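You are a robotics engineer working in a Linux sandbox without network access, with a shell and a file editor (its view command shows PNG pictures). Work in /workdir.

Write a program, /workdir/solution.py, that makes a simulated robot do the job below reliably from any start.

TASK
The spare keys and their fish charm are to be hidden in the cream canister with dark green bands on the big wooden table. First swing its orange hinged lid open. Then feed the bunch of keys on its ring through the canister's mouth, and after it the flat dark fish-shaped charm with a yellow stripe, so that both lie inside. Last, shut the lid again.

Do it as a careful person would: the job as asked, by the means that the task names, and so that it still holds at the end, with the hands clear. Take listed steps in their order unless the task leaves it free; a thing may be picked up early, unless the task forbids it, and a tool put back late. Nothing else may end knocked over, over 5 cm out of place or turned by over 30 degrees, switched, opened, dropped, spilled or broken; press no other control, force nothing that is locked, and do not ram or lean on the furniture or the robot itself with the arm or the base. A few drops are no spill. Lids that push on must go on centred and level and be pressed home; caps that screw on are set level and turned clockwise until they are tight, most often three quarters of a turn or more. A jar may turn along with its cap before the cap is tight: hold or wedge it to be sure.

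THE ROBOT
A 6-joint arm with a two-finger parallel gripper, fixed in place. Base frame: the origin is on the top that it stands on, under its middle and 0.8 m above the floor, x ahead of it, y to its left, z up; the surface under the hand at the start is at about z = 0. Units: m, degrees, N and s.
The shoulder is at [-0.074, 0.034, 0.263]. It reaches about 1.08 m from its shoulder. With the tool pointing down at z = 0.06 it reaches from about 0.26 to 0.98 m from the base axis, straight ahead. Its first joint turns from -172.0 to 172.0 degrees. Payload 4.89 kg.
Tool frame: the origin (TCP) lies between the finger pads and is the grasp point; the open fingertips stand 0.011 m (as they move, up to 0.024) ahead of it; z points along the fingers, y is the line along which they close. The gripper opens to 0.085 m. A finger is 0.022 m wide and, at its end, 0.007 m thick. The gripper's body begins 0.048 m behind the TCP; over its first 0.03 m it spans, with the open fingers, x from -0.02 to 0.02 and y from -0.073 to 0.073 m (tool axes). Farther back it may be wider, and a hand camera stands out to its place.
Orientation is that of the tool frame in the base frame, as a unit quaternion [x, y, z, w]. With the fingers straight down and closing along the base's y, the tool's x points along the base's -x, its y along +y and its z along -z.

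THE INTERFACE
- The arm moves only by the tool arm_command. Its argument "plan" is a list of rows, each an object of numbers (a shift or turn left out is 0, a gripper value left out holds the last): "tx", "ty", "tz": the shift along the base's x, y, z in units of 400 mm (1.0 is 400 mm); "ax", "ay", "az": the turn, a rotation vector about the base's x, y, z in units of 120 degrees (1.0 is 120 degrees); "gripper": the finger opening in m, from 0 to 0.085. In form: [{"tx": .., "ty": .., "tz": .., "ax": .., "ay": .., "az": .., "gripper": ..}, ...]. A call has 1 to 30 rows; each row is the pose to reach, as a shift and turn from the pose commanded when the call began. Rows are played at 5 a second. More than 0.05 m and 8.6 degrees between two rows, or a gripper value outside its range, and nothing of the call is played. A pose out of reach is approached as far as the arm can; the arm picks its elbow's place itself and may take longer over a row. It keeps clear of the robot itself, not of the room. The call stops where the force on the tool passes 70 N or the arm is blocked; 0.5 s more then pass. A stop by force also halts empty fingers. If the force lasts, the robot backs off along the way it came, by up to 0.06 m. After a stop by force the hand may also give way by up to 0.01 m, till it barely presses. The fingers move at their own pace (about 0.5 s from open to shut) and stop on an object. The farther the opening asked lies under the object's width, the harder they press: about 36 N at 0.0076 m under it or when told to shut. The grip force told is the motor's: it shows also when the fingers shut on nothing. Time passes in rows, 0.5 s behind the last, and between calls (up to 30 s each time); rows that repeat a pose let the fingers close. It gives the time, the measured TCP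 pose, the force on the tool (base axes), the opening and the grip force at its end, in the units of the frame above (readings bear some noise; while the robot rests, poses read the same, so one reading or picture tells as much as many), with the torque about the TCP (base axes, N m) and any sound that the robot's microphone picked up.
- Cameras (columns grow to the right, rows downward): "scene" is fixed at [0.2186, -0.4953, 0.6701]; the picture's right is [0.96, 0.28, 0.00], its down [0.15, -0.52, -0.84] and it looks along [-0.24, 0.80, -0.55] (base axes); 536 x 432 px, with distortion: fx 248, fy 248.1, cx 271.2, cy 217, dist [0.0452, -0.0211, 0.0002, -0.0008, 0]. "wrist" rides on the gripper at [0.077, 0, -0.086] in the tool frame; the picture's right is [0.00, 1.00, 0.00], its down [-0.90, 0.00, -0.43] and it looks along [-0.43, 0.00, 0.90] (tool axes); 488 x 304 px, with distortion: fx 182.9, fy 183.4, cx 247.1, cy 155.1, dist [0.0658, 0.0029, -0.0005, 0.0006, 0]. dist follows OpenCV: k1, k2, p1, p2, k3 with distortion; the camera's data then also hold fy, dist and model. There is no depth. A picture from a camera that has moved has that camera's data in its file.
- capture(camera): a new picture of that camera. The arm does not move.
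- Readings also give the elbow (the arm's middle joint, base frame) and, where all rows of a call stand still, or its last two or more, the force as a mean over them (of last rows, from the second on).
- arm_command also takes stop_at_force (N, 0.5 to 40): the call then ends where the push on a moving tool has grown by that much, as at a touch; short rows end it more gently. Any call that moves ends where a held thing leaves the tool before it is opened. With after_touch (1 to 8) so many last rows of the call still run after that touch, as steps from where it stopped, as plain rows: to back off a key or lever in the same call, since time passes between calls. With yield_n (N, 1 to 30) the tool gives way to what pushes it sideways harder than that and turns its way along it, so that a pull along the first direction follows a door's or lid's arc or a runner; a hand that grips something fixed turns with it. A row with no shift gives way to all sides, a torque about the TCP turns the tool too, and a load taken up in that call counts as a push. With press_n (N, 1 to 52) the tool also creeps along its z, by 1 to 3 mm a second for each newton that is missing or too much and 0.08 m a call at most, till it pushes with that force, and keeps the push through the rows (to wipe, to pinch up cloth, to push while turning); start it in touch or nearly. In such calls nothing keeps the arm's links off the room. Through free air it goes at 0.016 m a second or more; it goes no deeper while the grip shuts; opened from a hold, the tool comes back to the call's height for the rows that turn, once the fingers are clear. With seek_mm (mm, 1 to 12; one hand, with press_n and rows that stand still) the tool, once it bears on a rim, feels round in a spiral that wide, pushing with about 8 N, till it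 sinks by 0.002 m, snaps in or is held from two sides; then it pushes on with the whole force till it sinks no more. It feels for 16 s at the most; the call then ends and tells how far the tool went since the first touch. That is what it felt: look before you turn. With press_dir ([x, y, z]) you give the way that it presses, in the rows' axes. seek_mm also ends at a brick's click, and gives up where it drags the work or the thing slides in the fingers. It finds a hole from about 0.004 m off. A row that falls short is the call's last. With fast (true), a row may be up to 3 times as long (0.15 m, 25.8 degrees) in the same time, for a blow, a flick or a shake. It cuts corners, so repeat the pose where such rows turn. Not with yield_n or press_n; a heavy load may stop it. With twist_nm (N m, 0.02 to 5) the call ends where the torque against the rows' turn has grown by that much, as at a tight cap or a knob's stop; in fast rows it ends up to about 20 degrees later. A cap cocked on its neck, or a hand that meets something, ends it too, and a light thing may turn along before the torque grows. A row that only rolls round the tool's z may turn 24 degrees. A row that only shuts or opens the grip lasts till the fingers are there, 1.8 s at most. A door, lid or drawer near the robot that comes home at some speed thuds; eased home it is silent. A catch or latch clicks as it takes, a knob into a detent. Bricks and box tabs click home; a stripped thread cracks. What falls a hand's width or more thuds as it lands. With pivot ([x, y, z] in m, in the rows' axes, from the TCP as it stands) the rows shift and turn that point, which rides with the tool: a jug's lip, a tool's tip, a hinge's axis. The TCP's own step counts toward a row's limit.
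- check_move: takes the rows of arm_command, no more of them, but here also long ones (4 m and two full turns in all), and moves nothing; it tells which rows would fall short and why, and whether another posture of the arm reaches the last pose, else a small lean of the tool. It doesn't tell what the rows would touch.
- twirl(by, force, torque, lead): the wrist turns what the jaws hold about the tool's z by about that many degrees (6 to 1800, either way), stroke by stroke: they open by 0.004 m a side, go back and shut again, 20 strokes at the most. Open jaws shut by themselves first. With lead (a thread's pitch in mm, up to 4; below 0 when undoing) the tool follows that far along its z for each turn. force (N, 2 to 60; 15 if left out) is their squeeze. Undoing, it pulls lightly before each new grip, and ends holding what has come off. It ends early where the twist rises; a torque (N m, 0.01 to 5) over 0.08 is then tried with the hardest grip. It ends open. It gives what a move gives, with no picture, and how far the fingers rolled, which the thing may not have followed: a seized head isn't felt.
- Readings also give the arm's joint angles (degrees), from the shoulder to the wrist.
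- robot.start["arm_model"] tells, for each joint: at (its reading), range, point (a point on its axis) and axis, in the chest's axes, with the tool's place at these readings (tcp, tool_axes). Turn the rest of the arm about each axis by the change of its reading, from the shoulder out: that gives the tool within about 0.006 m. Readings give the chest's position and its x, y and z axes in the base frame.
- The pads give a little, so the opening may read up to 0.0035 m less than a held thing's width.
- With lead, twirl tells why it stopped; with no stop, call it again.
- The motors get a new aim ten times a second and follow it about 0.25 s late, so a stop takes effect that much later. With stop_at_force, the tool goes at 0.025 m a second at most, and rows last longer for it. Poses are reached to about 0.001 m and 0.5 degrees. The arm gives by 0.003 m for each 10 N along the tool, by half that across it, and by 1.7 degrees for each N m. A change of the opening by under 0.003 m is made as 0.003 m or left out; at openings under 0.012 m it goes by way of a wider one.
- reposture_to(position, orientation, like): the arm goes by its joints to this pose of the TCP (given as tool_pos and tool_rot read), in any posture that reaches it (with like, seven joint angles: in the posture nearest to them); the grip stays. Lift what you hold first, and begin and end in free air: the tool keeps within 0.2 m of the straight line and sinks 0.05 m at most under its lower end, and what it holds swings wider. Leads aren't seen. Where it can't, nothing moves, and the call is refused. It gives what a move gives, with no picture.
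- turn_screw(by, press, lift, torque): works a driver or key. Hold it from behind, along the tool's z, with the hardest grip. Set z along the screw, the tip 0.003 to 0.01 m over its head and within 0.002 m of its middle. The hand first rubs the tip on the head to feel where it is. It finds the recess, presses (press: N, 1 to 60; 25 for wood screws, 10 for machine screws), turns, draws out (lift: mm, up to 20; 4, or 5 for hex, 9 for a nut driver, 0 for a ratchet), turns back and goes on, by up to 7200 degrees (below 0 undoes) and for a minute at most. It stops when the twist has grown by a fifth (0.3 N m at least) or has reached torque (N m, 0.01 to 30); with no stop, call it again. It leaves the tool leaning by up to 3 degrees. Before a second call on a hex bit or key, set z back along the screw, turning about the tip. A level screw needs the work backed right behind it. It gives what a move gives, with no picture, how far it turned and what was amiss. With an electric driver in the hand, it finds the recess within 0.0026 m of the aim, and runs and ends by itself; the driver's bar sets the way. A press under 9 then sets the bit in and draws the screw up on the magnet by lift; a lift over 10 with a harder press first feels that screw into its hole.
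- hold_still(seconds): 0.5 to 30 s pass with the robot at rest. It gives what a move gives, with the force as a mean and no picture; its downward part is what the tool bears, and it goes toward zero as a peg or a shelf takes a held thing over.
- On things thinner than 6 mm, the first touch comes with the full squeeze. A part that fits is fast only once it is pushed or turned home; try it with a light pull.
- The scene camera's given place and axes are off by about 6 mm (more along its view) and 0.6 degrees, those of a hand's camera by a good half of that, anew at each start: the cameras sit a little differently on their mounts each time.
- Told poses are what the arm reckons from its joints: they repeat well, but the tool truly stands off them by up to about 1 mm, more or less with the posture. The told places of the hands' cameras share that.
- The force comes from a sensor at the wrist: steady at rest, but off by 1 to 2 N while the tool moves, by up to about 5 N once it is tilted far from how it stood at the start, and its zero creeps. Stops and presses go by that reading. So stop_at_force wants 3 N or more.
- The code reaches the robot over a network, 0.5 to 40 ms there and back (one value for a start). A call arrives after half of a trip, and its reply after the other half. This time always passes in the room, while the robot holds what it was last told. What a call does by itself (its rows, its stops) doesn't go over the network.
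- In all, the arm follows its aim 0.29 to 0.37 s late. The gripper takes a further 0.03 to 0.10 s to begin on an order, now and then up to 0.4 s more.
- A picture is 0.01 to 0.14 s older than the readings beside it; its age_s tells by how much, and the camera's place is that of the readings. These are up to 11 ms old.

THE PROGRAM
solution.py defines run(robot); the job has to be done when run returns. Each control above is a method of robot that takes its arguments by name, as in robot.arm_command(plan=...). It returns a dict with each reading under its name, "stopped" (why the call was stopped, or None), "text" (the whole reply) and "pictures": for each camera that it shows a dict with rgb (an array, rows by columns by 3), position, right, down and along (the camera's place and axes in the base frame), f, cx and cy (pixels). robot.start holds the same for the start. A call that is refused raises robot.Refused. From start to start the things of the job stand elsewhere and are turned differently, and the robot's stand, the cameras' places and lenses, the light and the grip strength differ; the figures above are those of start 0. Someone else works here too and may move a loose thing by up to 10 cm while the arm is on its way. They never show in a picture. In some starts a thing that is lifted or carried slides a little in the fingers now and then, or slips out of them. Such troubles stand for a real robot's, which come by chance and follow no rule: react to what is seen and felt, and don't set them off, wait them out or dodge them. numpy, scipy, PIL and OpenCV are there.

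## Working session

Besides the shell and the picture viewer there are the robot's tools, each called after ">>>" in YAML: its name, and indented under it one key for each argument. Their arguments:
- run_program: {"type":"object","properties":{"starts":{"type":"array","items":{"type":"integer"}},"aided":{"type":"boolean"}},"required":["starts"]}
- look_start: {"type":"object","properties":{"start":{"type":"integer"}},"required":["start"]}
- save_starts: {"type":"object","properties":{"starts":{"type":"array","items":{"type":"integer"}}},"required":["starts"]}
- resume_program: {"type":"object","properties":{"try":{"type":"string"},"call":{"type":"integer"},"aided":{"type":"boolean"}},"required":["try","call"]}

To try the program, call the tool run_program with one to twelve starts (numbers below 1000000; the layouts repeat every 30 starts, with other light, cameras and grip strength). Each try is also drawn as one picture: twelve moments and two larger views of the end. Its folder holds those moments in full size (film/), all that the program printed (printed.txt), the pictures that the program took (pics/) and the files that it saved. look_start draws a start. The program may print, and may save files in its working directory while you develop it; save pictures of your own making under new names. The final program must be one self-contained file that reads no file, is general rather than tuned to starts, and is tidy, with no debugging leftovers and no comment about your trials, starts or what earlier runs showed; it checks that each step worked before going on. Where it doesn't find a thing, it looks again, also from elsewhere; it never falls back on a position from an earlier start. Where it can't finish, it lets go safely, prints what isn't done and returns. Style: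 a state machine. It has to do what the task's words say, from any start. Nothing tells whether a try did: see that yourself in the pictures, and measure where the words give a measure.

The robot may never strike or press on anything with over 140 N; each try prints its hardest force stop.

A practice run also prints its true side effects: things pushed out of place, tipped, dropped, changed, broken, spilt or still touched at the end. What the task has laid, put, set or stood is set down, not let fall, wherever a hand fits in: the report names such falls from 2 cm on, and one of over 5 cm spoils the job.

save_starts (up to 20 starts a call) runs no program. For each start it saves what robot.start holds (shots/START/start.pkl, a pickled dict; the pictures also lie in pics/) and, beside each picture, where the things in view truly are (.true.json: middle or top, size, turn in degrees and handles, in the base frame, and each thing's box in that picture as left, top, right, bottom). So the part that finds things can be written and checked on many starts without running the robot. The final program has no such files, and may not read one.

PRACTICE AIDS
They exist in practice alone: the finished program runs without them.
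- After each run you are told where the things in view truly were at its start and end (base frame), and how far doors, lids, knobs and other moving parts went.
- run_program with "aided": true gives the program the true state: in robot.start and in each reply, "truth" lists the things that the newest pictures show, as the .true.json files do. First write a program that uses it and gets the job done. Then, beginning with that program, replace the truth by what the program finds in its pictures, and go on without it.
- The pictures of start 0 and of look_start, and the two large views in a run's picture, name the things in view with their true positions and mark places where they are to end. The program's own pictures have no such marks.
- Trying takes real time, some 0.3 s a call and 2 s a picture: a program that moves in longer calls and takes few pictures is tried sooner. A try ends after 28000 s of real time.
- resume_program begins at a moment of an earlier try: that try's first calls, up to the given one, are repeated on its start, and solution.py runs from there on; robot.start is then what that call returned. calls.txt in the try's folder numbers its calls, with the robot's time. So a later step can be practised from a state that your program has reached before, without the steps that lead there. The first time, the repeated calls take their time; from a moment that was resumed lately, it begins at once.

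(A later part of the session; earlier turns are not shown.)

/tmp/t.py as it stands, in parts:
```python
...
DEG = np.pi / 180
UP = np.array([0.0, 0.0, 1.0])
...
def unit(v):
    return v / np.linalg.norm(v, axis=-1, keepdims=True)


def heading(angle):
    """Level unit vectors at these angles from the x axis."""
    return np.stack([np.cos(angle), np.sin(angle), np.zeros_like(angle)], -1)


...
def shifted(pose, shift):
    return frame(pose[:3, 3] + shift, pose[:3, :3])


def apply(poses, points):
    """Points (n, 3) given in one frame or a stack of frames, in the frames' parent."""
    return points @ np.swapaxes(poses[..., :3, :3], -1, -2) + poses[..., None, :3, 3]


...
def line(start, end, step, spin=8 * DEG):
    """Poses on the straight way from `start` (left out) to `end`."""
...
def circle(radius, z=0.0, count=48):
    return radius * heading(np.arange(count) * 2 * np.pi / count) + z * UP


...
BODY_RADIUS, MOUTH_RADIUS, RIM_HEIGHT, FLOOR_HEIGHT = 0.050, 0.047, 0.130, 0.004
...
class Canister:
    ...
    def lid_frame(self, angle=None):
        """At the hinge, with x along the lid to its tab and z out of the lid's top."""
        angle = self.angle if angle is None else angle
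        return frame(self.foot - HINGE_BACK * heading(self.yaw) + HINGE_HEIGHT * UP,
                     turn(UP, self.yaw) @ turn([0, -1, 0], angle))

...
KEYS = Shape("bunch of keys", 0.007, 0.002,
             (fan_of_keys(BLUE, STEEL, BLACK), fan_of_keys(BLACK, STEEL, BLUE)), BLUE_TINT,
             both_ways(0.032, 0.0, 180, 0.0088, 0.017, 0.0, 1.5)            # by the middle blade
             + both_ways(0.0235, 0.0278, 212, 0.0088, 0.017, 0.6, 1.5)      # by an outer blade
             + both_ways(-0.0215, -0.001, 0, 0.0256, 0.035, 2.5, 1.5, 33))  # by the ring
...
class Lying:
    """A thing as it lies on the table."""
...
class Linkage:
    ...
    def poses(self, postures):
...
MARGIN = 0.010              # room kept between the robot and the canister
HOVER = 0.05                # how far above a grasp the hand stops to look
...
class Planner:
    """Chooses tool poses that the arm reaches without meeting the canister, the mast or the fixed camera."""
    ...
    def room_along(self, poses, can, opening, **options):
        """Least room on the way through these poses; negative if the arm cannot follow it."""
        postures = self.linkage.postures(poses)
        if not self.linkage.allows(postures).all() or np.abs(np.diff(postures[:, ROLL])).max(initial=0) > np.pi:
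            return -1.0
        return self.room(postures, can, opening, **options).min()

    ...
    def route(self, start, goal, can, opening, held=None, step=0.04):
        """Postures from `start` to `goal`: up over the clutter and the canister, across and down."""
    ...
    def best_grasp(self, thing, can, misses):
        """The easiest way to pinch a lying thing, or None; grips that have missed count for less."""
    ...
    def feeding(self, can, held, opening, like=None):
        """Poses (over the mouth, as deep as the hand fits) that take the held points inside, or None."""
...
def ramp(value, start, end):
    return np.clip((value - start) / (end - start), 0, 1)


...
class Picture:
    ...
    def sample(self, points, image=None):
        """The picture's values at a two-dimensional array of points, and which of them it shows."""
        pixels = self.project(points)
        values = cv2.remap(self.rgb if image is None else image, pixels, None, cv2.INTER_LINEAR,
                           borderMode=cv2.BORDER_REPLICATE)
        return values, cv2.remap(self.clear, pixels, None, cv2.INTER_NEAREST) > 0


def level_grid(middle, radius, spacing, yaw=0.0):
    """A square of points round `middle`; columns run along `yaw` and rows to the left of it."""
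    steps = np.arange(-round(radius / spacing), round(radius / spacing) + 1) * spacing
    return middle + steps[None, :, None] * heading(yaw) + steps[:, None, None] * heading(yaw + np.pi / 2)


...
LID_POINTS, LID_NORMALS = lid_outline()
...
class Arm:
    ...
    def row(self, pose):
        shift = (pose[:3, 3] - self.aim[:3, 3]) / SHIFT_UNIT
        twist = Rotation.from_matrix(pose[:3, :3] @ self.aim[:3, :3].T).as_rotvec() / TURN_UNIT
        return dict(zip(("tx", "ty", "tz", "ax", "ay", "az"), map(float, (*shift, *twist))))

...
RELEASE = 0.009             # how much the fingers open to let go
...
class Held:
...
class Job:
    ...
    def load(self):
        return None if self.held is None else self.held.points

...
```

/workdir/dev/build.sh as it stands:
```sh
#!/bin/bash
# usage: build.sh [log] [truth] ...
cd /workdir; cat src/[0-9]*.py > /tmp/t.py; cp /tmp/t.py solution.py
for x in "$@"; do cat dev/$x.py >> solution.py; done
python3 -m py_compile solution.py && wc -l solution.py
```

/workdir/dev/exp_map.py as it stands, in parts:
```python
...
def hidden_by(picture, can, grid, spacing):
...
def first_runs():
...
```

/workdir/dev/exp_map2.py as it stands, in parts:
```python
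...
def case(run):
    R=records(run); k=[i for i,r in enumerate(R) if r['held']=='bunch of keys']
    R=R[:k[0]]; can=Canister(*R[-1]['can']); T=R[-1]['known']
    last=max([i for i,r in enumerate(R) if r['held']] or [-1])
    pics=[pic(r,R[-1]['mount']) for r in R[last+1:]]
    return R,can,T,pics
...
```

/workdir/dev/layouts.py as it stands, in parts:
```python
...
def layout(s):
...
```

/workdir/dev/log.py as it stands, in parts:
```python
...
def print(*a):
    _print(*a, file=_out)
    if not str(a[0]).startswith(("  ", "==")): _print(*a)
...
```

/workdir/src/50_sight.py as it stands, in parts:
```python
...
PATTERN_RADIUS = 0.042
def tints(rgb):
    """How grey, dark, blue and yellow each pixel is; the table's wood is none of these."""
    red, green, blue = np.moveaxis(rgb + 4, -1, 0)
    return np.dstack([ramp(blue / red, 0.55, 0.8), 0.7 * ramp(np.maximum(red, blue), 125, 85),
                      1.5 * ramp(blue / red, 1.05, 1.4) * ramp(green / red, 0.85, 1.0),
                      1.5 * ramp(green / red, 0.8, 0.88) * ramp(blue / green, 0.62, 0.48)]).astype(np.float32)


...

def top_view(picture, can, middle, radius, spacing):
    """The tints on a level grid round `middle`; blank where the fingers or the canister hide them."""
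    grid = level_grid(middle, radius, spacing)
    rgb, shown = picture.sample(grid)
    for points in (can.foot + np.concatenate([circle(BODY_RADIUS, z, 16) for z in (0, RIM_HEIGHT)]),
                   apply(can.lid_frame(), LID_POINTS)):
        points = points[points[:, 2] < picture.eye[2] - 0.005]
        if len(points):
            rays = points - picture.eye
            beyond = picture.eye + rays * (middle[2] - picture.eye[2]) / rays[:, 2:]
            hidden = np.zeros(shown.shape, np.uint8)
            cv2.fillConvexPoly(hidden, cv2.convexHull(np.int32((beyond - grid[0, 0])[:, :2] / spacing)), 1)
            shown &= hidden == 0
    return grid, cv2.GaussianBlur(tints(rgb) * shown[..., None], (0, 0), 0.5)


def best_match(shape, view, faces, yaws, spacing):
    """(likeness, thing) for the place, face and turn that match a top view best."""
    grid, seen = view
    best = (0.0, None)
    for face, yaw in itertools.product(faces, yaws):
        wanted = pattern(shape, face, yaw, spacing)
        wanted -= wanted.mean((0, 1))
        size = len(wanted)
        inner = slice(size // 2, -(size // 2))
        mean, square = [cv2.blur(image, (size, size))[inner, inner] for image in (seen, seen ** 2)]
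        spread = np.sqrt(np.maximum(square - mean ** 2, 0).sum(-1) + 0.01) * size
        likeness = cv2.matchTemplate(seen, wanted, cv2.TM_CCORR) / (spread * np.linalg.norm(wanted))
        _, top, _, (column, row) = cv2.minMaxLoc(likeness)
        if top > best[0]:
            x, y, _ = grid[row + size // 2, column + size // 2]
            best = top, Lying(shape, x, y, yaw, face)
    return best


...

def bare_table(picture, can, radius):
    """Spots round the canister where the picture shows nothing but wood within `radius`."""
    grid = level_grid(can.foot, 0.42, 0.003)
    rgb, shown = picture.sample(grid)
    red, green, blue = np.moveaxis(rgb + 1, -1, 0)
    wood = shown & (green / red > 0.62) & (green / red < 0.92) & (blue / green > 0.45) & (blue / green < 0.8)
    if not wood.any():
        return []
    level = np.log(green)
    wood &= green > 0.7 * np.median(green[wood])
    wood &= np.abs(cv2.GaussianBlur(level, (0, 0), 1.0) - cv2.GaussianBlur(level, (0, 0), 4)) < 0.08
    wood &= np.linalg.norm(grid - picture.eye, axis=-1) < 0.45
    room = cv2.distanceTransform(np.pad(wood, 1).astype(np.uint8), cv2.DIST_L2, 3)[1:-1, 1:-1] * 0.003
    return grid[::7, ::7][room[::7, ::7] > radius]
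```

View /workdir/pics/ref.png

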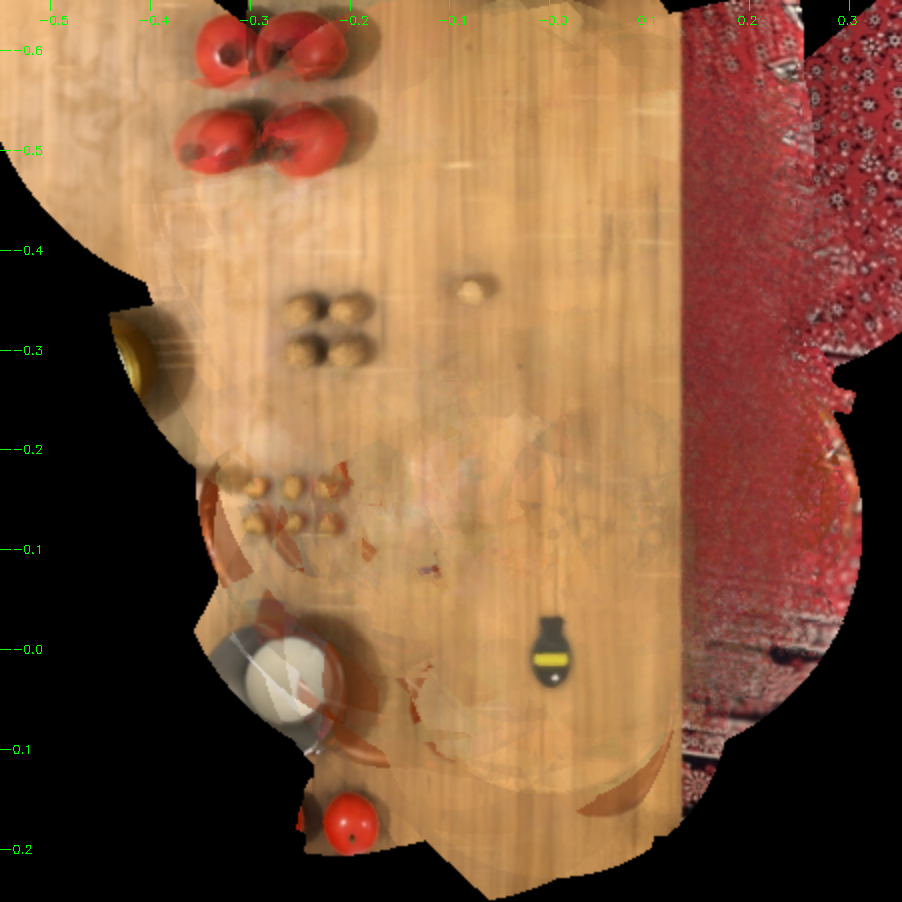

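```bash
cd /workdir; cat > dev/exp_map3.py <<'EOF'
import sys; sys.path.insert(0,'/workdir/dev')
from exp_map2 import *
def true_room(P,f):
    u=heading(f[2]+np.pi/2); v=heading(f[2]+np.pi); o=np.array([f[0],f[1],0]); U=(P-o)@u; V=(P-o)@v
    d=lambda a,b,r: np.hypot(U-a,V-b)-r
    things=np.minimum.reduce([d(-0.205,-0.34,.018),d(-0.205,-0.298,.018),d(-0.245,-0.32,.035),d(-0.222,-0.163,.012),d(-0.222,-0.125,.012),d(-0.28,-0.14,.035),d(-0.26,0.03,.07),d(-0.2,0.175,.03),d(-0.23,-0.513,.04),d(-0.23,-0.6,.04),U+0.28])
    return 0.132-U, d(-0.078,-0.36,0.013), things
def prepare():
    if os.path.exists('/tmp/cases.pkl'): return pickle.load(open('/tmp/cases.pkl','rb'))
    got=first_runs(); out=[]
    for s in range(30):
        R,can,T,pics=case(got[s]); d,c,k,f=layout(s); sp=0.004; grid=level_grid(can.foot,0.48,sp); views=[]
        for p in pics:
            rgb,shown=p.sample(grid); views.append((rgb,shown&hidden_by(p,can,grid,sp),(p.eye[2]/np.linalg.norm(grid-p.eye,axis=-1)).astype(np.float32),p.eye[2]))
        out.append((s,can,[np.array(T[n]['centre'])*[1,1,0] for n in ('bunch of keys','fish magnet')],grid,views,f,k))
    pickle.dump(out,open('/tmp/cases.pkl','wb')); return out
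def mask(views,thr,s1,s2,neg,pw,qmin):
    votes=0
    for rgb,shown,q,z in views:
        red,green,blue=np.moveaxis(rgb+1,-1,0)
        wood=(green/red>0.62)&(green/red<0.92)&(blue/green>0.42)&(blue/green<0.8)
        level=np.log(green); wood&=np.abs(cv2.GaussianBlur(level,(0,0),s1)-cv2.GaussianBlur(level,(0,0),s2))<thr
        votes=votes+np.where(wood,1,-neg)*(q>qmin)*shown*q**pw
    return votes
if __name__=='__main__':
    C=prepare()
    for par in [(0.1,0.8,3,1.2,4,0.5),(0.12,0.8,3,1.2,4,0.5),(0.14,0.8,3,1.2,4,0.5),(0.1,0.8,3,1,2,0.5),(0.1,0.8,3,0.7,2,0.5),(0.12,1.0,5,1,2,0.5),(0.15,1.0,5,1,2,0.5),(0.12,0.8,3,1,2,0.5),(0.1,0.8,3,1,0,0.5),(0.08,0.8,3,0.6,2,0.5),(0.1,1.2,4,1,2,0.5),(0.1,0.8,3,1,2,0.35)]:
        cork=[];false=[];unk=[];loss=[]
        for s,can,th,grid,views,f,k in C:
            v=mask(views,*par); e,c,t=true_room(grid,f); tr=np.minimum.reduce([e,c,t])
            ex=np.linalg.norm(grid-can.foot,axis=-1)<0.075
            for x in th: ex|=np.linalg.norm(grid-x,axis=-1)<0.047
            near=(np.linalg.norm(grid-th[0],axis=-1)<0.2)&~ex
            if np.linalg.norm(grid[c<0].mean(0)-th[0])<0.2: cork.append(((v<=0)&(c<0.015)).sum())
            false.append(((v<0)&near&(tr>0.03)).sum()); unk.append(((v==0)&near&(tr>0.03)).sum())
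            room=cv2.distanceTransform(np.pad((v>0)|ex,1).astype(np.uint8),cv2.DIST_L2,3)[1:-1,1:-1]*0.004
            n2=(np.linalg.norm(grid-th[0],axis=-1)<0.12)&(tr>0); loss.append(np.mean(np.minimum(tr,0.11)[n2]-np.minimum(room,0.11)[n2]))
        print(par,'cork',sorted(cork)[:6],'false',np.sort(false)[[7,15,22,26,29]],'unknown',np.sort(unk)[[15,22,26,29]],'loss %.4f'%np.mean(loss))
EOF
python3 dev/exp_map3.py
```

```text
(0.1, 0.8, 3, 1.2, 4, 0.5) cork [np.int64(53), np.int64(54), np.int64(55), np.int64(55), np.int64(59), np.int64(59)] false [  9  34  77 106 160] unknown [  0  49 161 632] loss 0.0249
(0.12, 0.8, 3, 1.2, 4, 0.5) cork [np.int64(44), np.int64(45), np.int64(46), np.int64(48), np.int64(49), np.int64(49)] false [  3  21  64  85 130] unknown [  0  49 161 632] loss 0.0206
(0.14, 0.8, 3, 1.2, 4, 0.5) cork [np.int64(39), np.int64(39), np.int64(41), np.int64(42), np.int64(42), np.int64(42)] false [  0  14  56  84 124] unknown [  0  49 161 632] loss 0.0177
(0.1, 0.8, 3, 1, 2, 0.5) cork [np.int64(50), np.int64(51), np.int64(51), np.int64(52), np.int64(53), np.int64(54)] false [  3  18  59  92 109] unknown [  0  49 161 632] loss 0.0228
(0.1, 0.8, 3, 0.7, 2, 0.5) cork [np.int64(41), np.int64(43), np.int64(45), np.int64(49), np.int64(49), np.int64(49)] false [ 0  4 22 60 91] unknown [  0  49 161 632] loss 0.0197
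(0.12, 1.0, 5, 1, 2, 0.5) cork [np.int64(57), np.int64(58), np.int64(59), np.int64(59), np.int64(59), np.int64(61)] false [  8  58 116 159 254] unknown [  0  49 161 632] loss 0.0281
(0.15, 1.0, 5, 1, 2, 0.5) cork [np.int64(45), np.int64(46), np.int64(46), np.int64(47), np.int64(50), np.int64(50)] false [  1  20  71  97 139] unknown [  0  49 161 632] loss 0.0222
(0.12, 0.8, 3, 1, 2, 0.5) cork [np.int64(39), np.int64(43), np.int64(44), np.int64(45), np.int64(45), np.int64(47)] false [ 1  4 46 72 90] unknown [  0  49 161 632] loss 0.0180
(0.1, 0.8, 3, 1, 0, 0.5) cork [np.int64(55), np.int64(56), np.int64(57), np.int64(57), np.int64(58), np.int64(59)] false [  1   3  20  59 113] unknown [ 22  75 168 664] loss 0.0245
(0.08, 0.8, 3, 0.6, 2, 0.5) cork [np.int64(53), np.int64(53), np.int64(54), np.int64(54), np.int64(57), np.int64(58)] false [  5  11  34  84 115] unknown [  0  49 161 632] loss 0.0256
(0.1, 1.2, 4, 1, 2, 0.5) cork [np.int64(56), np.int64(57), np.int64(57), np.int64(58), np.int64(58), np.int64(58)] false [  4  36  76 112 175] unknown [  0  49 161 632] loss 0.0254
(0.1, 0.8, 3, 1, 2, 0.35) cork [np.int64(50), np.int64(51), np.int64(51), np.int64(52), np.int64(53), np.int64(54)] false [  3  18  60  92 109] unknown [  0  49 161 632] loss 0.0226
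```

```bash
cd /workdir; cp -r src dev/src_v1; python3 - <<'EOF'
s=open('src/50_sight.py').read()
old=s[s.index('def top_view'):s.index('def best_match')]
new='''def sample_table(picture, can, grid):
    """The colours on a level grid, and where neither the fingers nor the canister hide it."""
    rgb, shown = picture.sample(grid)
    corner, spacing = grid[0, 0], grid[0, 1, 0] - grid[0, 0, 0]
    for points in (can.foot + np.concatenate([circle(BODY_RADIUS + 0.002, z, 16) for z in (0, RIM_HEIGHT)]),
                   apply(can.lid_frame(), LID_POINTS + 0.002 * LID_NORMALS)):
        points = points[points[:, 2] < picture.eye[2] - 0.005]
        if len(points):
            rays = points - picture.eye
            beyond = picture.eye + rays * (corner[2] - picture.eye[2]) / rays[:, 2:]
            hidden = np.zeros(shown.shape, np.uint8)
            cv2.fillConvexPoly(hidden, cv2.convexHull(np.int32((beyond - corner)[:, :2] / spacing)), 1)
            shown &= hidden == 0
    return rgb, shown


def top_view(picture, can, middle, radius, spacing):
    """The tints on a level grid round `middle`; blank where it is hidden."""
    grid = level_grid(middle, radius, spacing)
    rgb, shown = sample_table(picture, can, grid)
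    return grid, cv2.GaussianBlur(tints(rgb) * shown[..., None], (0, 0), 0.5)


'''
s=s.replace(old,new)
old=s[s.index('def bare_table'):]
new='''class TableMap:
    """Where the table round the canister is bare wood. The pictures vote, those from right above a spot most."""
    RADIUS, SPACING = 0.52, 0.004

    def __init__(self, pictures, can, vacated):
        self.grid = level_grid(can.foot, self.RADIUS, self.SPACING)
        votes = np.zeros(self.grid.shape[:2])
        for picture in pictures:
            rgb, shown = sample_table(picture, can, self.grid)
            red, green, blue = np.moveaxis(rgb + 1, -1, 0)
            level = np.log(green)
            wood = ((green / red > 0.62) & (green / red < 0.92) & (blue / green > 0.42) & (blue / green < 0.8)
                    & (np.abs(cv2.GaussianBlur(level, (0, 0), 0.8) - cv2.GaussianBlur(level, (0, 0), 3)) < 0.11))
            steepness = picture.eye[2] / np.linalg.norm(self.grid - picture.eye, axis=-1)
            votes += np.where(wood, 1, -0.7) * (shown & (steepness > 0.5)) * steepness ** 2
        bare = votes > 0
        for middle, radius in ((can.foot, BODY_RADIUS + 0.03), (vacated, PATTERN_RADIUS + 0.008)):
            bare |= np.linalg.norm((self.grid - middle)[..., :2], axis=-1) < radius
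        self.distances = cv2.distanceTransform(np.pad(bare[1:-1, 1:-1], 1).astype(np.uint8), cv2.DIST_L2, 3)

    @property
    def spots(self):
        return self.grid[::5, ::5].reshape(-1, 3)

    def room(self, points):
        """How far the bare table reaches round the spots under these points."""
        cells = np.clip(np.round((points - self.grid[0, 0]) / self.SPACING), 0, len(self.grid) - 1).astype(int)
        return self.distances[cells[..., 1], cells[..., 0]] * self.SPACING


'''
s=s.replace(old,new)
open('src/50_sight.py','w').write(s)
EOF
dev/build.sh; cat > dev/exp_carry.py <<'EOF'
import sys; sys.path.insert(0,'/workdir/dev')
from exp_map3 import *
from scipy.stats import norm
got=first_runs()
def risk(pts,f):
    e,c,t=true_room(pts,f); sg=0.003+0.15*pts[:,2]
    return norm.cdf(-e/sg)+0.3*np.exp(-np.maximum(np.minimum(c,t+0.02)-0.025,0)**2/2/sg**2)
def choose(P,table,now,held,can,over,reach,kd,kc,kl,cap):
    below=apply(now,held.points).mean(0)*[1,1,0]
    spots=table.spots; spots=spots[(np.linalg.norm(spots-below,axis=-1)<reach)&(np.linalg.norm(spots-can.foot,axis=-1)>0.12)]
    spots=np.concatenate([[below],spots])
    legs=np.linspace(below,spots,15); room=table.room(legs)
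    behind=ramp(-unit(spots-can.foot)@heading(can.yaw),0.2,0.6)
    cost=-np.minimum(room[-1],cap)+kd*np.linalg.norm(spots-below,axis=-1)+kc*np.linalg.norm(spots-can.foot,axis=-1)+kl*behind
    cost[(room<np.minimum(room[0],0.06)-0.008).any(0)]=9
    for k in np.argsort(cost)[:12]:
        if k==0: break
        pose=shifted(now,spots[k]-below)
        way=np.concatenate([line(now,pose,0.02),line(pose,shifted(pose,0.1*UP),0.03)])
        if P.room_along(way,can,held.width,held=held.points)>2*MARGIN: return pose
    return now
pars=[None,(0.12,0.1,0.05,0.0,0.11),(0.12,0.1,0.05,0.04,0.11),(0.2,0.05,0.05,0.04,0.11),(0.3,0.05,0.05,0.04,0.11),(0.3,0.05,0.15,0.04,0.11)]
tot=[]
for s in range(30):
    R,can,T,pics=case(got[s]); d,c,k,f=layout(s); P=Planner(d)
    kk=T['bunch of keys']; K=Lying(KEYS,*kk['centre'][:2],kk['yaw']*DEG)
    g=P.best_grasp(K,can,Counter())
    if g is None or can.angle<1: print(s,'skip'); continue
    h=Held(K,g.pose,g.grip.width); over,_=P.feeding(can,h.points,h.width+RELEASE); now=shifted(g.pose,HOVER*UP)
    table=TableMap(pics,can,K.pose[:3,3]); row=[]; txt=''
    for par in pars:
        S=now if par is None else choose(P,table,now,h,can,over,*par)
        try: r=P.route(S,over,can,h.width,h.points,0.025)
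        except Setback: print('no route'); S=now; r=P.route(S,over,can,h.width,h.points,0.025)
        Tt=np.concatenate([line(now,S,0.025),P.linkage.poses(r)]); pts=apply(Tt,h.points).mean(1); pts=pts[np.linalg.norm((pts-can.foot)[:,:2],axis=1)>0.04]
        rk=risk(pts,f); row.append((rk.sum(),rk.mean(),rk[:15].mean())); txt+=' | %.2f z%.2f %4.1f'%(np.linalg.norm((S-now)[:3,3]),pts[:,2].max(),rk.sum())
    print('%2d'%s,txt); tot.append(row)
print(np.mean(tot,0).T)
EOF
time python3 dev/exp_carry.py
```

```text
1619 solution.py
 0  | 0.00 z0.27  5.7 | 0.10 z0.31  5.1 | 0.10 z0.31  5.1 | 0.10 z0.31  5.1 | 0.10 z0.31  5.1 | 0.10 z0.31  5.1
 1  | 0.00 z0.17  0.1 | 0.10 z0.17  0.3 | 0.10 z0.17  0.3 | 0.12 z0.17  0.5 | 0.12 z0.17  0.5 | 0.10 z0.17  0.3
 2  | 0.00 z0.17  0.0 | 0.01 z0.16  0.0 | 0.01 z0.16  0.0 | 0.01 z0.16  0.0 | 0.01 z0.16  0.0 | 0.01 z0.16  0.0
 3  | 0.00 z0.17  1.9 | 0.11 z0.17  0.6 | 0.11 z0.17  0.6 | 0.14 z0.17  0.2 | 0.14 z0.17  0.2 | 0.15 z0.17  0.1
 4  | 0.00 z0.17  0.1 | 0.05 z0.17  0.0 | 0.05 z0.17  0.0 | 0.07 z0.17  0.0 | 0.07 z0.17  0.0 | 0.09 z0.17  0.0
 5  | 0.00 z0.17  0.3 | 0.07 z0.17  0.1 | 0.07 z0.17  0.1 | 0.07 z0.17  0.1 | 0.07 z0.17  0.1 | 0.07 z0.17  0.1
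 6  | 0.00 z0.16  0.4 | 0.05 z0.16  0.0 | 0.05 z0.16  0.0 | 0.05 z0.16  0.0 | 0.05 z0.16  0.0 | 0.05 z0.16  0.0
 7  | 0.00 z0.19  0.8 | 0.08 z0.28  0.6 | 0.06 z0.25  0.3 | 0.06 z0.25  0.3 | 0.06 z0.25  0.3 | 0.08 z0.28  0.6
 8  | 0.00 z0.17  2.5 | 0.05 z0.17  1.8 | 0.05 z0.17  1.8 | 0.05 z0.17  1.8 | 0.05 z0.17  1.8 | 0.09 z0.17  1.9
 9  | 0.00 z0.17  0.0 | 0.11 z0.17  0.0 | 0.11 z0.17  0.0 | 0.13 z0.17  0.0 | 0.13 z0.17  0.0 | 0.13 z0.17  0.0
10  | 0.00 z0.25  0.6 | 0.07 z0.22  0.0 | 0.10 z0.22  0.0 | 0.10 z0.22  0.0 | 0.10 z0.22  0.0 | 0.16 z0.17  0.0
11  | 0.00 z0.16  0.0 | 0.07 z0.16  0.0 | 0.07 z0.16  0.0 | 0.07 z0.16  0.0 | 0.07 z0.16  0.0 | 0.07 z0.16  0.0
12  | 0.00 z0.31  0.0 | 0.00 z0.31  0.0 | 0.00 z0.31  0.0 | 0.00 z0.31  0.0 | 0.00 z0.31  0.0 | 0.00 z0.31  0.0
13  | 0.00 z0.17  0.0 | 0.03 z0.17  0.0 | 0.03 z0.17  0.0 | 0.03 z0.17  0.0 | 0.03 z0.17  0.0 | 0.03 z0.17  0.0
14  | 0.00 z0.17  1.0 | 0.00 z0.17  1.0 | 0.00 z0.17  1.0 | 0.00 z0.17  1.0 | 0.00 z0.17  1.0 | 0.03 z0.17  1.4
15  | 0.00 z0.25  1.2 | 0.04 z0.25  0.9 | 0.04 z0.22  0.3 | 0.04 z0.22  0.3 | 0.04 z0.22  0.3 | 0.04 z0.22  0.3
16  | 0.00 z0.17  0.0 | 0.09 z0.17  0.0 | 0.09 z0.17  0.0 | 0.09 z0.17  0.0 | 0.09 z0.17  0.0 | 0.09 z0.17  0.0
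17  | 0.00 z0.28  0.9 | 0.09 z0.28  1.0 | 0.09 z0.28  1.0 | 0.09 z0.28  1.0 | 0.09 z0.28  1.0 | 0.09 z0.28  1.0
18  | 0.00 z0.28  1.4 | 0.00 z0.28  1.4 | 0.00 z0.28  1.4 | 0.00 z0.28  1.4 | 0.00 z0.28  1.4 | 0.00 z0.28  1.4
19  | 0.00 z0.17  1.3 | 0.04 z0.17  1.6 | 0.04 z0.17  1.6 | 0.04 z0.17  1.6 | 0.04 z0.17  1.6 | 0.04 z0.17  1.6
20  | 0.00 z0.22  4.4 | 0.05 z0.22  4.7 | 0.05 z0.22  4.7 | 0.05 z0.22  4.7 | 0.05 z0.22  4.7 | 0.05 z0.22  4.7
21  | 0.00 z0.22  0.3 | 0.03 z0.17  0.1 | 0.03 z0.17  0.1 | 0.00 z0.22  0.3 | 0.00 z0.22  0.3 | 0.00 z0.22  0.3
22  | 0.00 z0.17  0.2 | 0.11 z0.17  0.0 | 0.11 z0.17  0.0 | 0.17 z0.17  0.0 | 0.17 z0.17  0.0 | 0.21 z0.17  0.1
23  | 0.00 z0.18  0.2 | 0.06 z0.17  0.1 | 0.06 z0.17  0.1 | 0.00 z0.18  0.2 | 0.00 z0.18  0.2 | 0.06 z0.17  0.1
24  | 0.00 z0.17  0.0 | 0.09 z0.17  0.8 | 0.09 z0.17  0.8 | 0.09 z0.17  0.8 | 0.09 z0.17  0.8 | 0.09 z0.17  0.8
25  | 0.00 z0.28  3.3 | 0.03 z0.28  3.3 | 0.03 z0.28  3.3 | 0.03 z0.28  3.3 | 0.03 z0.28  3.3 | 0.03 z0.28  3.3
26  | 0.00 z0.28  1.4 | 0.09 z0.28  2.3 | 0.09 z0.28  2.3 | 0.09 z0.28  2.3 | 0.09 z0.28  2.3 | 0.09 z0.28  1.2
27  | 0.00 z0.17  0.0 | 0.00 z0.17  0.0 | 0.00 z0.17  0.0 | 0.04 z0.17  0.0 | 0.04 z0.17  0.0 | 0.04 z0.17  0.0
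28  | 0.00 z0.25  0.7 | 0.06 z0.25  0.2 | 0.06 z0.25  0.2 | 0.06 z0.25  0.2 | 0.22 z0.16  0.0 | 0.22 z0.16  0.0
29  | 0.00 z0.17  2.3 | 0.09 z0.17  6.3 | 0.09 z0.17  6.3 | 0.09 z0.17  6.3 | 0.09 z0.17  6.3 | 0.08 z0.17  2.1
[[1.0389 1.077  1.0475 1.0493 1.0426 0.8805]
 [0.0411 0.0382 0.0371 0.0373 0.037  0.0324]
 [0.0289 0.0208 0.02   0.0206 0.0205 0.0156]]
real	0m33.515s
user	0m33.104s
sys	0m0.416s
```

```bash
cd /workdir; python3 - <<'EOF'
s=open('dev/exp_carry.py').read()
old=s[s.index('def choose'):s.index('tot=[]')]
new='''def choose(P,table,now,held,can,over,near,base,need,turnit):
    here=apply(now,held.points).mean(0); goal=apply(over,held.points).mean(0)
    spots=table.spots+here[2]*UP; d=np.linalg.norm((spots-can.foot)[:,:2],axis=-1)
    spots=np.concatenate([[here],spots[(d>near)&(d<np.linalg.norm((here-can.foot)[:2])+0.03)]])
    behind=ramp(-unit((spots-can.foot)*[1,1,0])@heading(can.yaw),0.0,0.6)
    top=(goal[2]+0.11*behind)[:,None]*UP
    stops=np.array([np.broadcast_to(here,spots.shape),spots,spots*[1,1,0]+top,goal*[1,1,0]+top])
    pts=np.linspace(stops[:-1],stops[1:],16); room=table.room(pts); sg=0.003+0.15*pts[...,2]
    cost=((np.exp(-np.maximum(room-0.02,0)**2/2/sg**2)+base).mean(0)*np.linalg.norm(np.diff(stops,axis=0),axis=-1)).sum(0)
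    cost[(room[:,0]<np.minimum(room[0,0],need)-0.008).any(0)]=9
    for k in np.argsort(cost)[:40]:
        if k==0: break
        pose=shifted(now,spots[k]-here)
        way=np.concatenate([line(now,pose,0.02),line(pose,shifted(pose,0.1*UP),0.03)])
        if P.room_along(way,can,held.width,held=held.points)>2*MARGIN: return pose
    return now
pars=[None,(0.1,0.05,0.06,0),(0.1,0.2,0.06,0),(0.12,0.05,0.06,0),(0.1,0.05,0.04,0),(0.1,0.05,0.03,0)]
'''
s=s.replace(old,new); open('dev/exp_carry.py','w').write(s)
EOF
time python3 dev/exp_carry.py
```

```text
 0  | 0.00 z0.27  5.7 | 0.03 z0.30  5.4 | 0.03 z0.30  5.4 | 0.03 z0.30  5.4 | 0.03 z0.30  5.4 | 0.03 z0.30  5.4
 1  | 0.00 z0.17  0.1 | 0.08 z0.17  0.1 | 0.08 z0.17  0.1 | 0.08 z0.17  0.1 | 0.08 z0.17  0.1 | 0.08 z0.17  0.1
 2  | 0.00 z0.17  0.0 | 0.01 z0.16  0.0 | 0.01 z0.16  0.0 | 0.01 z0.16  0.0 | 0.01 z0.16  0.0 | 0.01 z0.16  0.0
 3  | 0.00 z0.17  1.9 | 0.16 z0.17  0.0 | 0.16 z0.17  0.0 | 0.16 z0.17  0.0 | 0.16 z0.17  0.0 | 0.16 z0.17  0.0
 4  | 0.00 z0.17  0.1 | 0.10 z0.17  0.0 | 0.09 z0.17  0.0 | 0.10 z0.17  0.0 | 0.10 z0.17  0.0 | 0.10 z0.17  0.0
 5  | 0.00 z0.17  0.3 | 0.09 z0.17  0.1 | 0.09 z0.17  0.1 | 0.09 z0.17  0.1 | 0.09 z0.17  0.1 | 0.09 z0.17  0.1
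 6  | 0.00 z0.16  0.4 | 0.15 z0.16  0.0 | 0.13 z0.16  0.0 | 0.07 z0.16  0.0 | 0.15 z0.16  0.0 | 0.15 z0.16  0.0
 7  | 0.00 z0.19  0.8 | 0.08 z0.28  0.6 | 0.07 z0.25  0.3 | 0.08 z0.28  0.6 | 0.08 z0.28  0.6 | 0.08 z0.28  0.6
 8  | 0.00 z0.17  2.5 | 0.14 z0.17  1.0 | 0.14 z0.17  1.0 | 0.14 z0.17  1.0 | 0.20 z0.17  0.3 | 0.20 z0.17  0.3
 9  | 0.00 z0.17  0.0 | 0.11 z0.17  0.0 | 0.13 z0.17  0.0 | 0.11 z0.17  0.0 | 0.11 z0.17  0.0 | 0.11 z0.17  0.0
10  | 0.00 z0.25  0.6 | 0.16 z0.17  0.0 | 0.17 z0.17  0.0 | 0.16 z0.17  0.0 | 0.16 z0.17  0.0 | 0.16 z0.17  0.0
11  | 0.00 z0.16  0.0 | 0.06 z0.16  0.0 | 0.06 z0.16  0.0 | 0.07 z0.16  0.0 | 0.06 z0.16  0.0 | 0.06 z0.16  0.0
12  | 0.00 z0.31  0.0 | 0.00 z0.31  0.0 | 0.00 z0.31  0.0 | 0.00 z0.31  0.0 | 0.00 z0.31  0.0 | 0.00 z0.31  0.0
13  | 0.00 z0.17  0.0 | 0.04 z0.17  0.0 | 0.02 z0.17  0.0 | 0.03 z0.17  0.0 | 0.04 z0.17  0.0 | 0.04 z0.17  0.0
14  | 0.00 z0.17  1.0 | 0.11 z0.17  0.3 | 0.11 z0.17  0.3 | 0.11 z0.17  0.3 | 0.11 z0.17  0.3 | 0.11 z0.17  0.3
15  | 0.00 z0.25  1.2 | 0.15 z0.24  0.3 | 0.15 z0.24  0.3 | 0.15 z0.24  0.3 | 0.15 z0.24  0.3 | 0.15 z0.24  0.3
16  | 0.00 z0.17  0.0 | 0.09 z0.17  0.0 | 0.09 z0.17  0.0 | 0.09 z0.17  0.0 | 0.09 z0.17  0.0 | 0.09 z0.17  0.0
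17  | 0.00 z0.28  0.9 | 0.03 z0.28  1.2 | 0.03 z0.28  1.2 | 0.03 z0.28  1.2 | 0.00 z0.28  0.9 | 0.00 z0.28  0.9
18  | 0.00 z0.28  1.4 | 0.00 z0.28  1.4 | 0.00 z0.28  1.4 | 0.00 z0.28  1.4 | 0.00 z0.28  1.4 | 0.00 z0.28  1.4
19  | 0.00 z0.17  1.3 | 0.12 z0.16  0.2 | 0.12 z0.16  0.2 | 0.10 z0.16  0.3 | 0.12 z0.16  0.2 | 0.12 z0.16  0.2
20  | 0.00 z0.22  4.4 | 0.07 z0.22  4.3 | 0.07 z0.22  4.3 | 0.07 z0.22  4.3 | 0.07 z0.22  4.3 | 0.07 z0.22  4.3
21  | 0.00 z0.22  0.3 | 0.00 z0.22  0.3 | 0.00 z0.22  0.3 | 0.00 z0.22  0.3 | 0.00 z0.22  0.3 | 0.00 z0.22  0.3
22  | 0.00 z0.17  0.2 | 0.22 z0.17  0.1 | 0.22 z0.17  0.1 | 0.21 z0.17  0.1 | 0.22 z0.17  0.1 | 0.22 z0.17  0.1
23  | 0.00 z0.18  0.2 | 0.13 z0.17  0.0 | 0.13 z0.17  0.0 | 0.13 z0.17  0.0 | 0.13 z0.17  0.0 | 0.13 z0.17  0.0
24  | 0.00 z0.17  0.0 | 0.04 z0.17  0.3 | 0.04 z0.17  0.3 | 0.04 z0.17  0.3 | 0.04 z0.17  0.3 | 0.04 z0.17  0.3
25  | 0.00 z0.28  3.3 | 0.03 z0.28  3.3 | 0.04 z0.28  3.7 | 0.03 z0.28  3.3 | 0.03 z0.28  3.3 | 0.03 z0.28  3.3
26  | 0.00 z0.28  1.4 | 0.12 z0.28  1.2 | 0.12 z0.28  1.2 | 0.12 z0.28  1.2 | 0.12 z0.28  1.2 | 0.12 z0.28  1.2
27  | 0.00 z0.17  0.0 | 0.10 z0.16  0.0 | 0.06 z0.17  0.0 | 0.07 z0.17  0.0 | 0.10 z0.16  0.0 | 0.10 z0.16  0.0
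28  | 0.00 z0.25  0.7 | 0.24 z0.16  0.0 | 0.24 z0.16  0.0 | 0.24 z0.16  0.0 | 0.12 z0.16  0.0 | 0.12 z0.16  0.0
29  | 0.00 z0.17  2.3 | 0.08 z0.17  2.1 | 0.08 z0.17  2.1 | 0.08 z0.17  2.1 | 0.26 z0.16  0.0 | 0.24 z0.16  0.0
[[1.0389 0.7413 0.745  0.7414 0.6382 0.6391]
 [0.0411 0.0256 0.0259 0.0256 0.0205 0.0206]
 [0.0289 0.0128 0.0134 0.0127 0.0087 0.0087]]
real	0m45.519s
user	0m45.107s
sys	0m0.451s
```

```bash
cd /workdir; cp dev/src_v1/*.py src/; dev/build.sh; diff solution.py dev/solution_v1.py && echo same; dev/build.sh log
```

```text
1598 solution.py
same
1673 solution.py
```

>>> run_program:
  starts: [201,202,203,211]
  aided: true

```text
start 201: the program ran to its end; ended at 209 s after 90 calls; force stops 0; side effects: none; picture: runs/034_start201/film.png
truly, at the start (base frame, m): tea canister lid middle [0.079, 0.716, 0.134], turned to -0.0 degrees (shut 0.0, open 110.0); bunch of keys middle [0.049, 0.444, 0.003], turned -91.0 degrees; tea canister middle [0.08, 0.716, 0.065], turned -107.0 degrees; fish magnet middle [0.0, 0.843, 0.003], turned -90.0 degrees; pomegranate middle [-0.229, 0.33, 0.034], turned -21.0 degrees; pomegranate middle [-0.319, 0.331, 0.034], turned 126.0 degrees; walnut middle [-0.2, 0.5, 0.016], turned -97.0 degrees; walnut middle [-0.245, 0.501, 0.015], turned 103.0 degrees
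truly, at the end (base frame, m): tea canister lid middle [0.08, 0.717, 0.134], turned to -0.0 degrees (shut 0.0, open 110.0); cork middle [-0.08, 0.48, 0.015], turned -90.0 degrees
truly, parts that move: tea canister lid turns from 0 (shut) to 110 (open) degrees: -0 at the start, -0 to 105 on the way, -0 at the end
CHECK_CANISTER: the canister does not show clearly

start 202: the program ran to its end; ended at 255 s after 116 calls; force stops 0; side effects: none; picture: runs/034_start202/film.png
truly, at the start (base frame, m): tea canister lid middle [0.471, 0.565, 0.134], turned to -0.0 degrees (shut 0.0, open 110.0); bunch of keys middle [0.676, 0.472, 0.003], turned -151.0 degrees; tea canister middle [0.472, 0.566, 0.065], turned -43.0 degrees; fish magnet middle [0.667, 0.596, 0.003], turned -135.0 degrees; cork middle [0.353, 0.396, 0.015], turned -135.0 degrees; pomegranate middle [0.142, 0.395, 0.034], turned -66.0 degrees; walnut middle [0.282, 0.495, 0.016], turned -142.0 degrees; walnut middle [0.313, 0.526, 0.016], turned 168.0 degrees
truly, at the end (base frame, m): tea canister lid middle [0.537, 0.551, 0.134], turned to -0.0 degrees (shut 0.0, open 110.0); tea canister middle [0.538, 0.552, 0.065], turned -46.0 degrees; shelled walnut middle [0.421, 0.662, 0.006], turned -135.0 degrees; shelled walnut middle [0.396, 0.636, 0.006], turned -135.0 degrees; shelled walnut middle [0.396, 0.687, 0.006], turned -135.0 degrees; steel catch bowl middle [0.502, 0.799, 0.023], turned 149.0 degrees; shelled walnut middle [0.37, 0.662, 0.006], turned -135.0 degrees; shelled walnut middle [0.37, 0.713, 0.006], turned -135.0 degrees; shelled walnut middle [0.345, 0.687, 0.006], turned -135.0 degrees; ripe tomato middle [0.638, 0.851, 0.023], turned -151.0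 degrees; walnut middle [0.313, 0.526, 0.016], turned 168.0 degrees; cork middle [0.353, 0.396, 0.015], turned -135.0 degrees; walnut middle [0.282, 0.558, 0.016], turned 35.0 degrees; ripe tomato middle [0.59, 0.9, 0.024], turned -176.0 degrees; walnut middle [0.282, 0.495, 0.016], turned -142.0 degrees; brass pestle middle [0.272, 0.739, 0.075], turned -135.0 degrees
truly, parts that move: tea canister lid turns from 0 (shut) to 110 (open) degrees: -0 at the start, -0 to 105.7 on the way, -0 at the end
MOVED call 11 t 27 lift_lid tea canister [0.472, 0.566] -43.0 -> [0.539, 0.551] -44.0 tool [0.41 0.49 0.18] [0.42 0.51 0.15]
LIFT_LID: the fingers missed the tab
CHECK_CANISTER: the canister has to be looked at in its new place

start 203: the program ran to its end; ended at 224 s after 103 calls; force stops 0; side effects: none; picture: runs/034_start203/film.png
truly, at the start (base frame, m): tea canister lid middle [0.616, 0.018, 0.134], turned to -0.0 degrees (shut 0.0, open 110.0); bunch of keys middle [0.384, -0.138, 0.003], turned 74.0 degrees; tea canister middle [0.616, 0.019, 0.065], turned -2.0 degrees; fish magnet middle [0.793, -0.05, 0.003], turned 180.0 degrees
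truly, at the end (base frame, m): tea canister lid middle [0.616, 0.018, 0.134], turned to -0.0 degrees (shut 0.0, open 110.0); tea canister middle [0.616, 0.019, 0.065], turned -3.0 degrees; shelled walnut middle [0.666, 0.17, 0.006], turned 180.0 degrees; walnut middle [0.493, 0.15, 0.016], turned 123.0 degrees; shelled walnut middle [0.666, 0.206, 0.006], turned 180.0 degrees; walnut middle [0.493, 0.195, 0.016], turned -10.0 degrees; walnut middle [0.45, 0.15, 0.016], turned 173.0 degrees; cork middle [0.43, 0.03, 0.015], turned 180.0 degrees; walnut middle [0.45, 0.195, 0.015], turned 13.0 degrees; brass pestle middle [0.615, 0.33, 0.075], turned -180.0 degrees; steel catch bowl middle [0.82, 0.21, 0.023], turned 104.0 degrees; brass mortar middle [0.51, 0.39, 0.031], turned -180.0 degrees; pomegranate middle [0.28, 0.179, 0.034], turned -111.0 degrees; ripe tomato middle [0.953, 0.15, 0.023], turned 164.0 degrees; ripe tomato middle [0.953, 0.219, 0.024], turned 139.0 degrees; pomegranate middle [0.281, 0.269, 0.034], turned 36.0 degrees
truly, parts that move: tea canister lid turns from 0 (shut) to 110 (open) degrees: -0 at the start, -0 to 106.9 on the way, -0 at the end
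MOVED call 35 t 84 pick bunch of keys [0.384, -0.138] 74.0 -> [0.39, -0.138] 74.0 tool [ 0.39 -0.11  0.07] [ 0.39 -0.11  0.06]
MOVED call 36 t 86 pick bunch of keys [0.39, -0.138] 74.0 -> [0.463, -0.132] 73.0 tool [ 0.39 -0.11  0.06] [ 0.39 -0.11  0.03]
PICK: the fingers missed the bunch of keys
FEED: the bunch of keys caught on the rim

start 211: the program ran to its end; ended at 210 s after 87 calls; force stops 0; side effects: none; picture: runs/034_start211/film.png
truly, at the start (base frame, m): tea canister lid middle [0.468, -0.526, 0.134], turned to -0.0 degrees (shut 0.0, open 110.0); bunch of keys middle [0.267, -0.448, 0.003], turned -4.0 degrees; tea canister middle [0.469, -0.525, 0.065], turned -57.0 degrees; fish magnet middle [0.596, -0.667, 0.003], turned 135.0 degrees
truly, at the end (base frame, m): tea canister lid middle [0.469, -0.527, 0.134], turned to -0.0 degrees (shut 0.0, open 110.0); cork middle [0.396, -0.354, 0.015], turned 135.0 degrees; walnut middle [0.525, -0.313, 0.016], turned 78.0 degrees; shelled walnut middle [0.662, -0.421, 0.006], turned 135.0 degrees; walnut middle [0.495, -0.282, 0.016], turned 128.0 degrees; walnut middle [0.527, -0.251, 0.015], turned -32.0 degrees; brass pestle middle [0.739, -0.272, 0.075], turned 135.0 degrees; steel catch bowl middle [0.799, -0.502, 0.023], turned 59.0 degrees; pomegranate middle [0.395, -0.142, 0.034], turned -156.0 degrees; ripe tomato middle [0.851, -0.639, 0.023], turned 119.0 degrees; brass mortar middle [0.707, -0.156, 0.031], turned 135.0 degrees
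truly, parts that move: tea canister lid turns from 0 (shut) to 110 (open) degrees: -0 at the start, -0 to 106.1 on the way, -0 at the end
FIND_CANISTER: there is no free way to the next place
```

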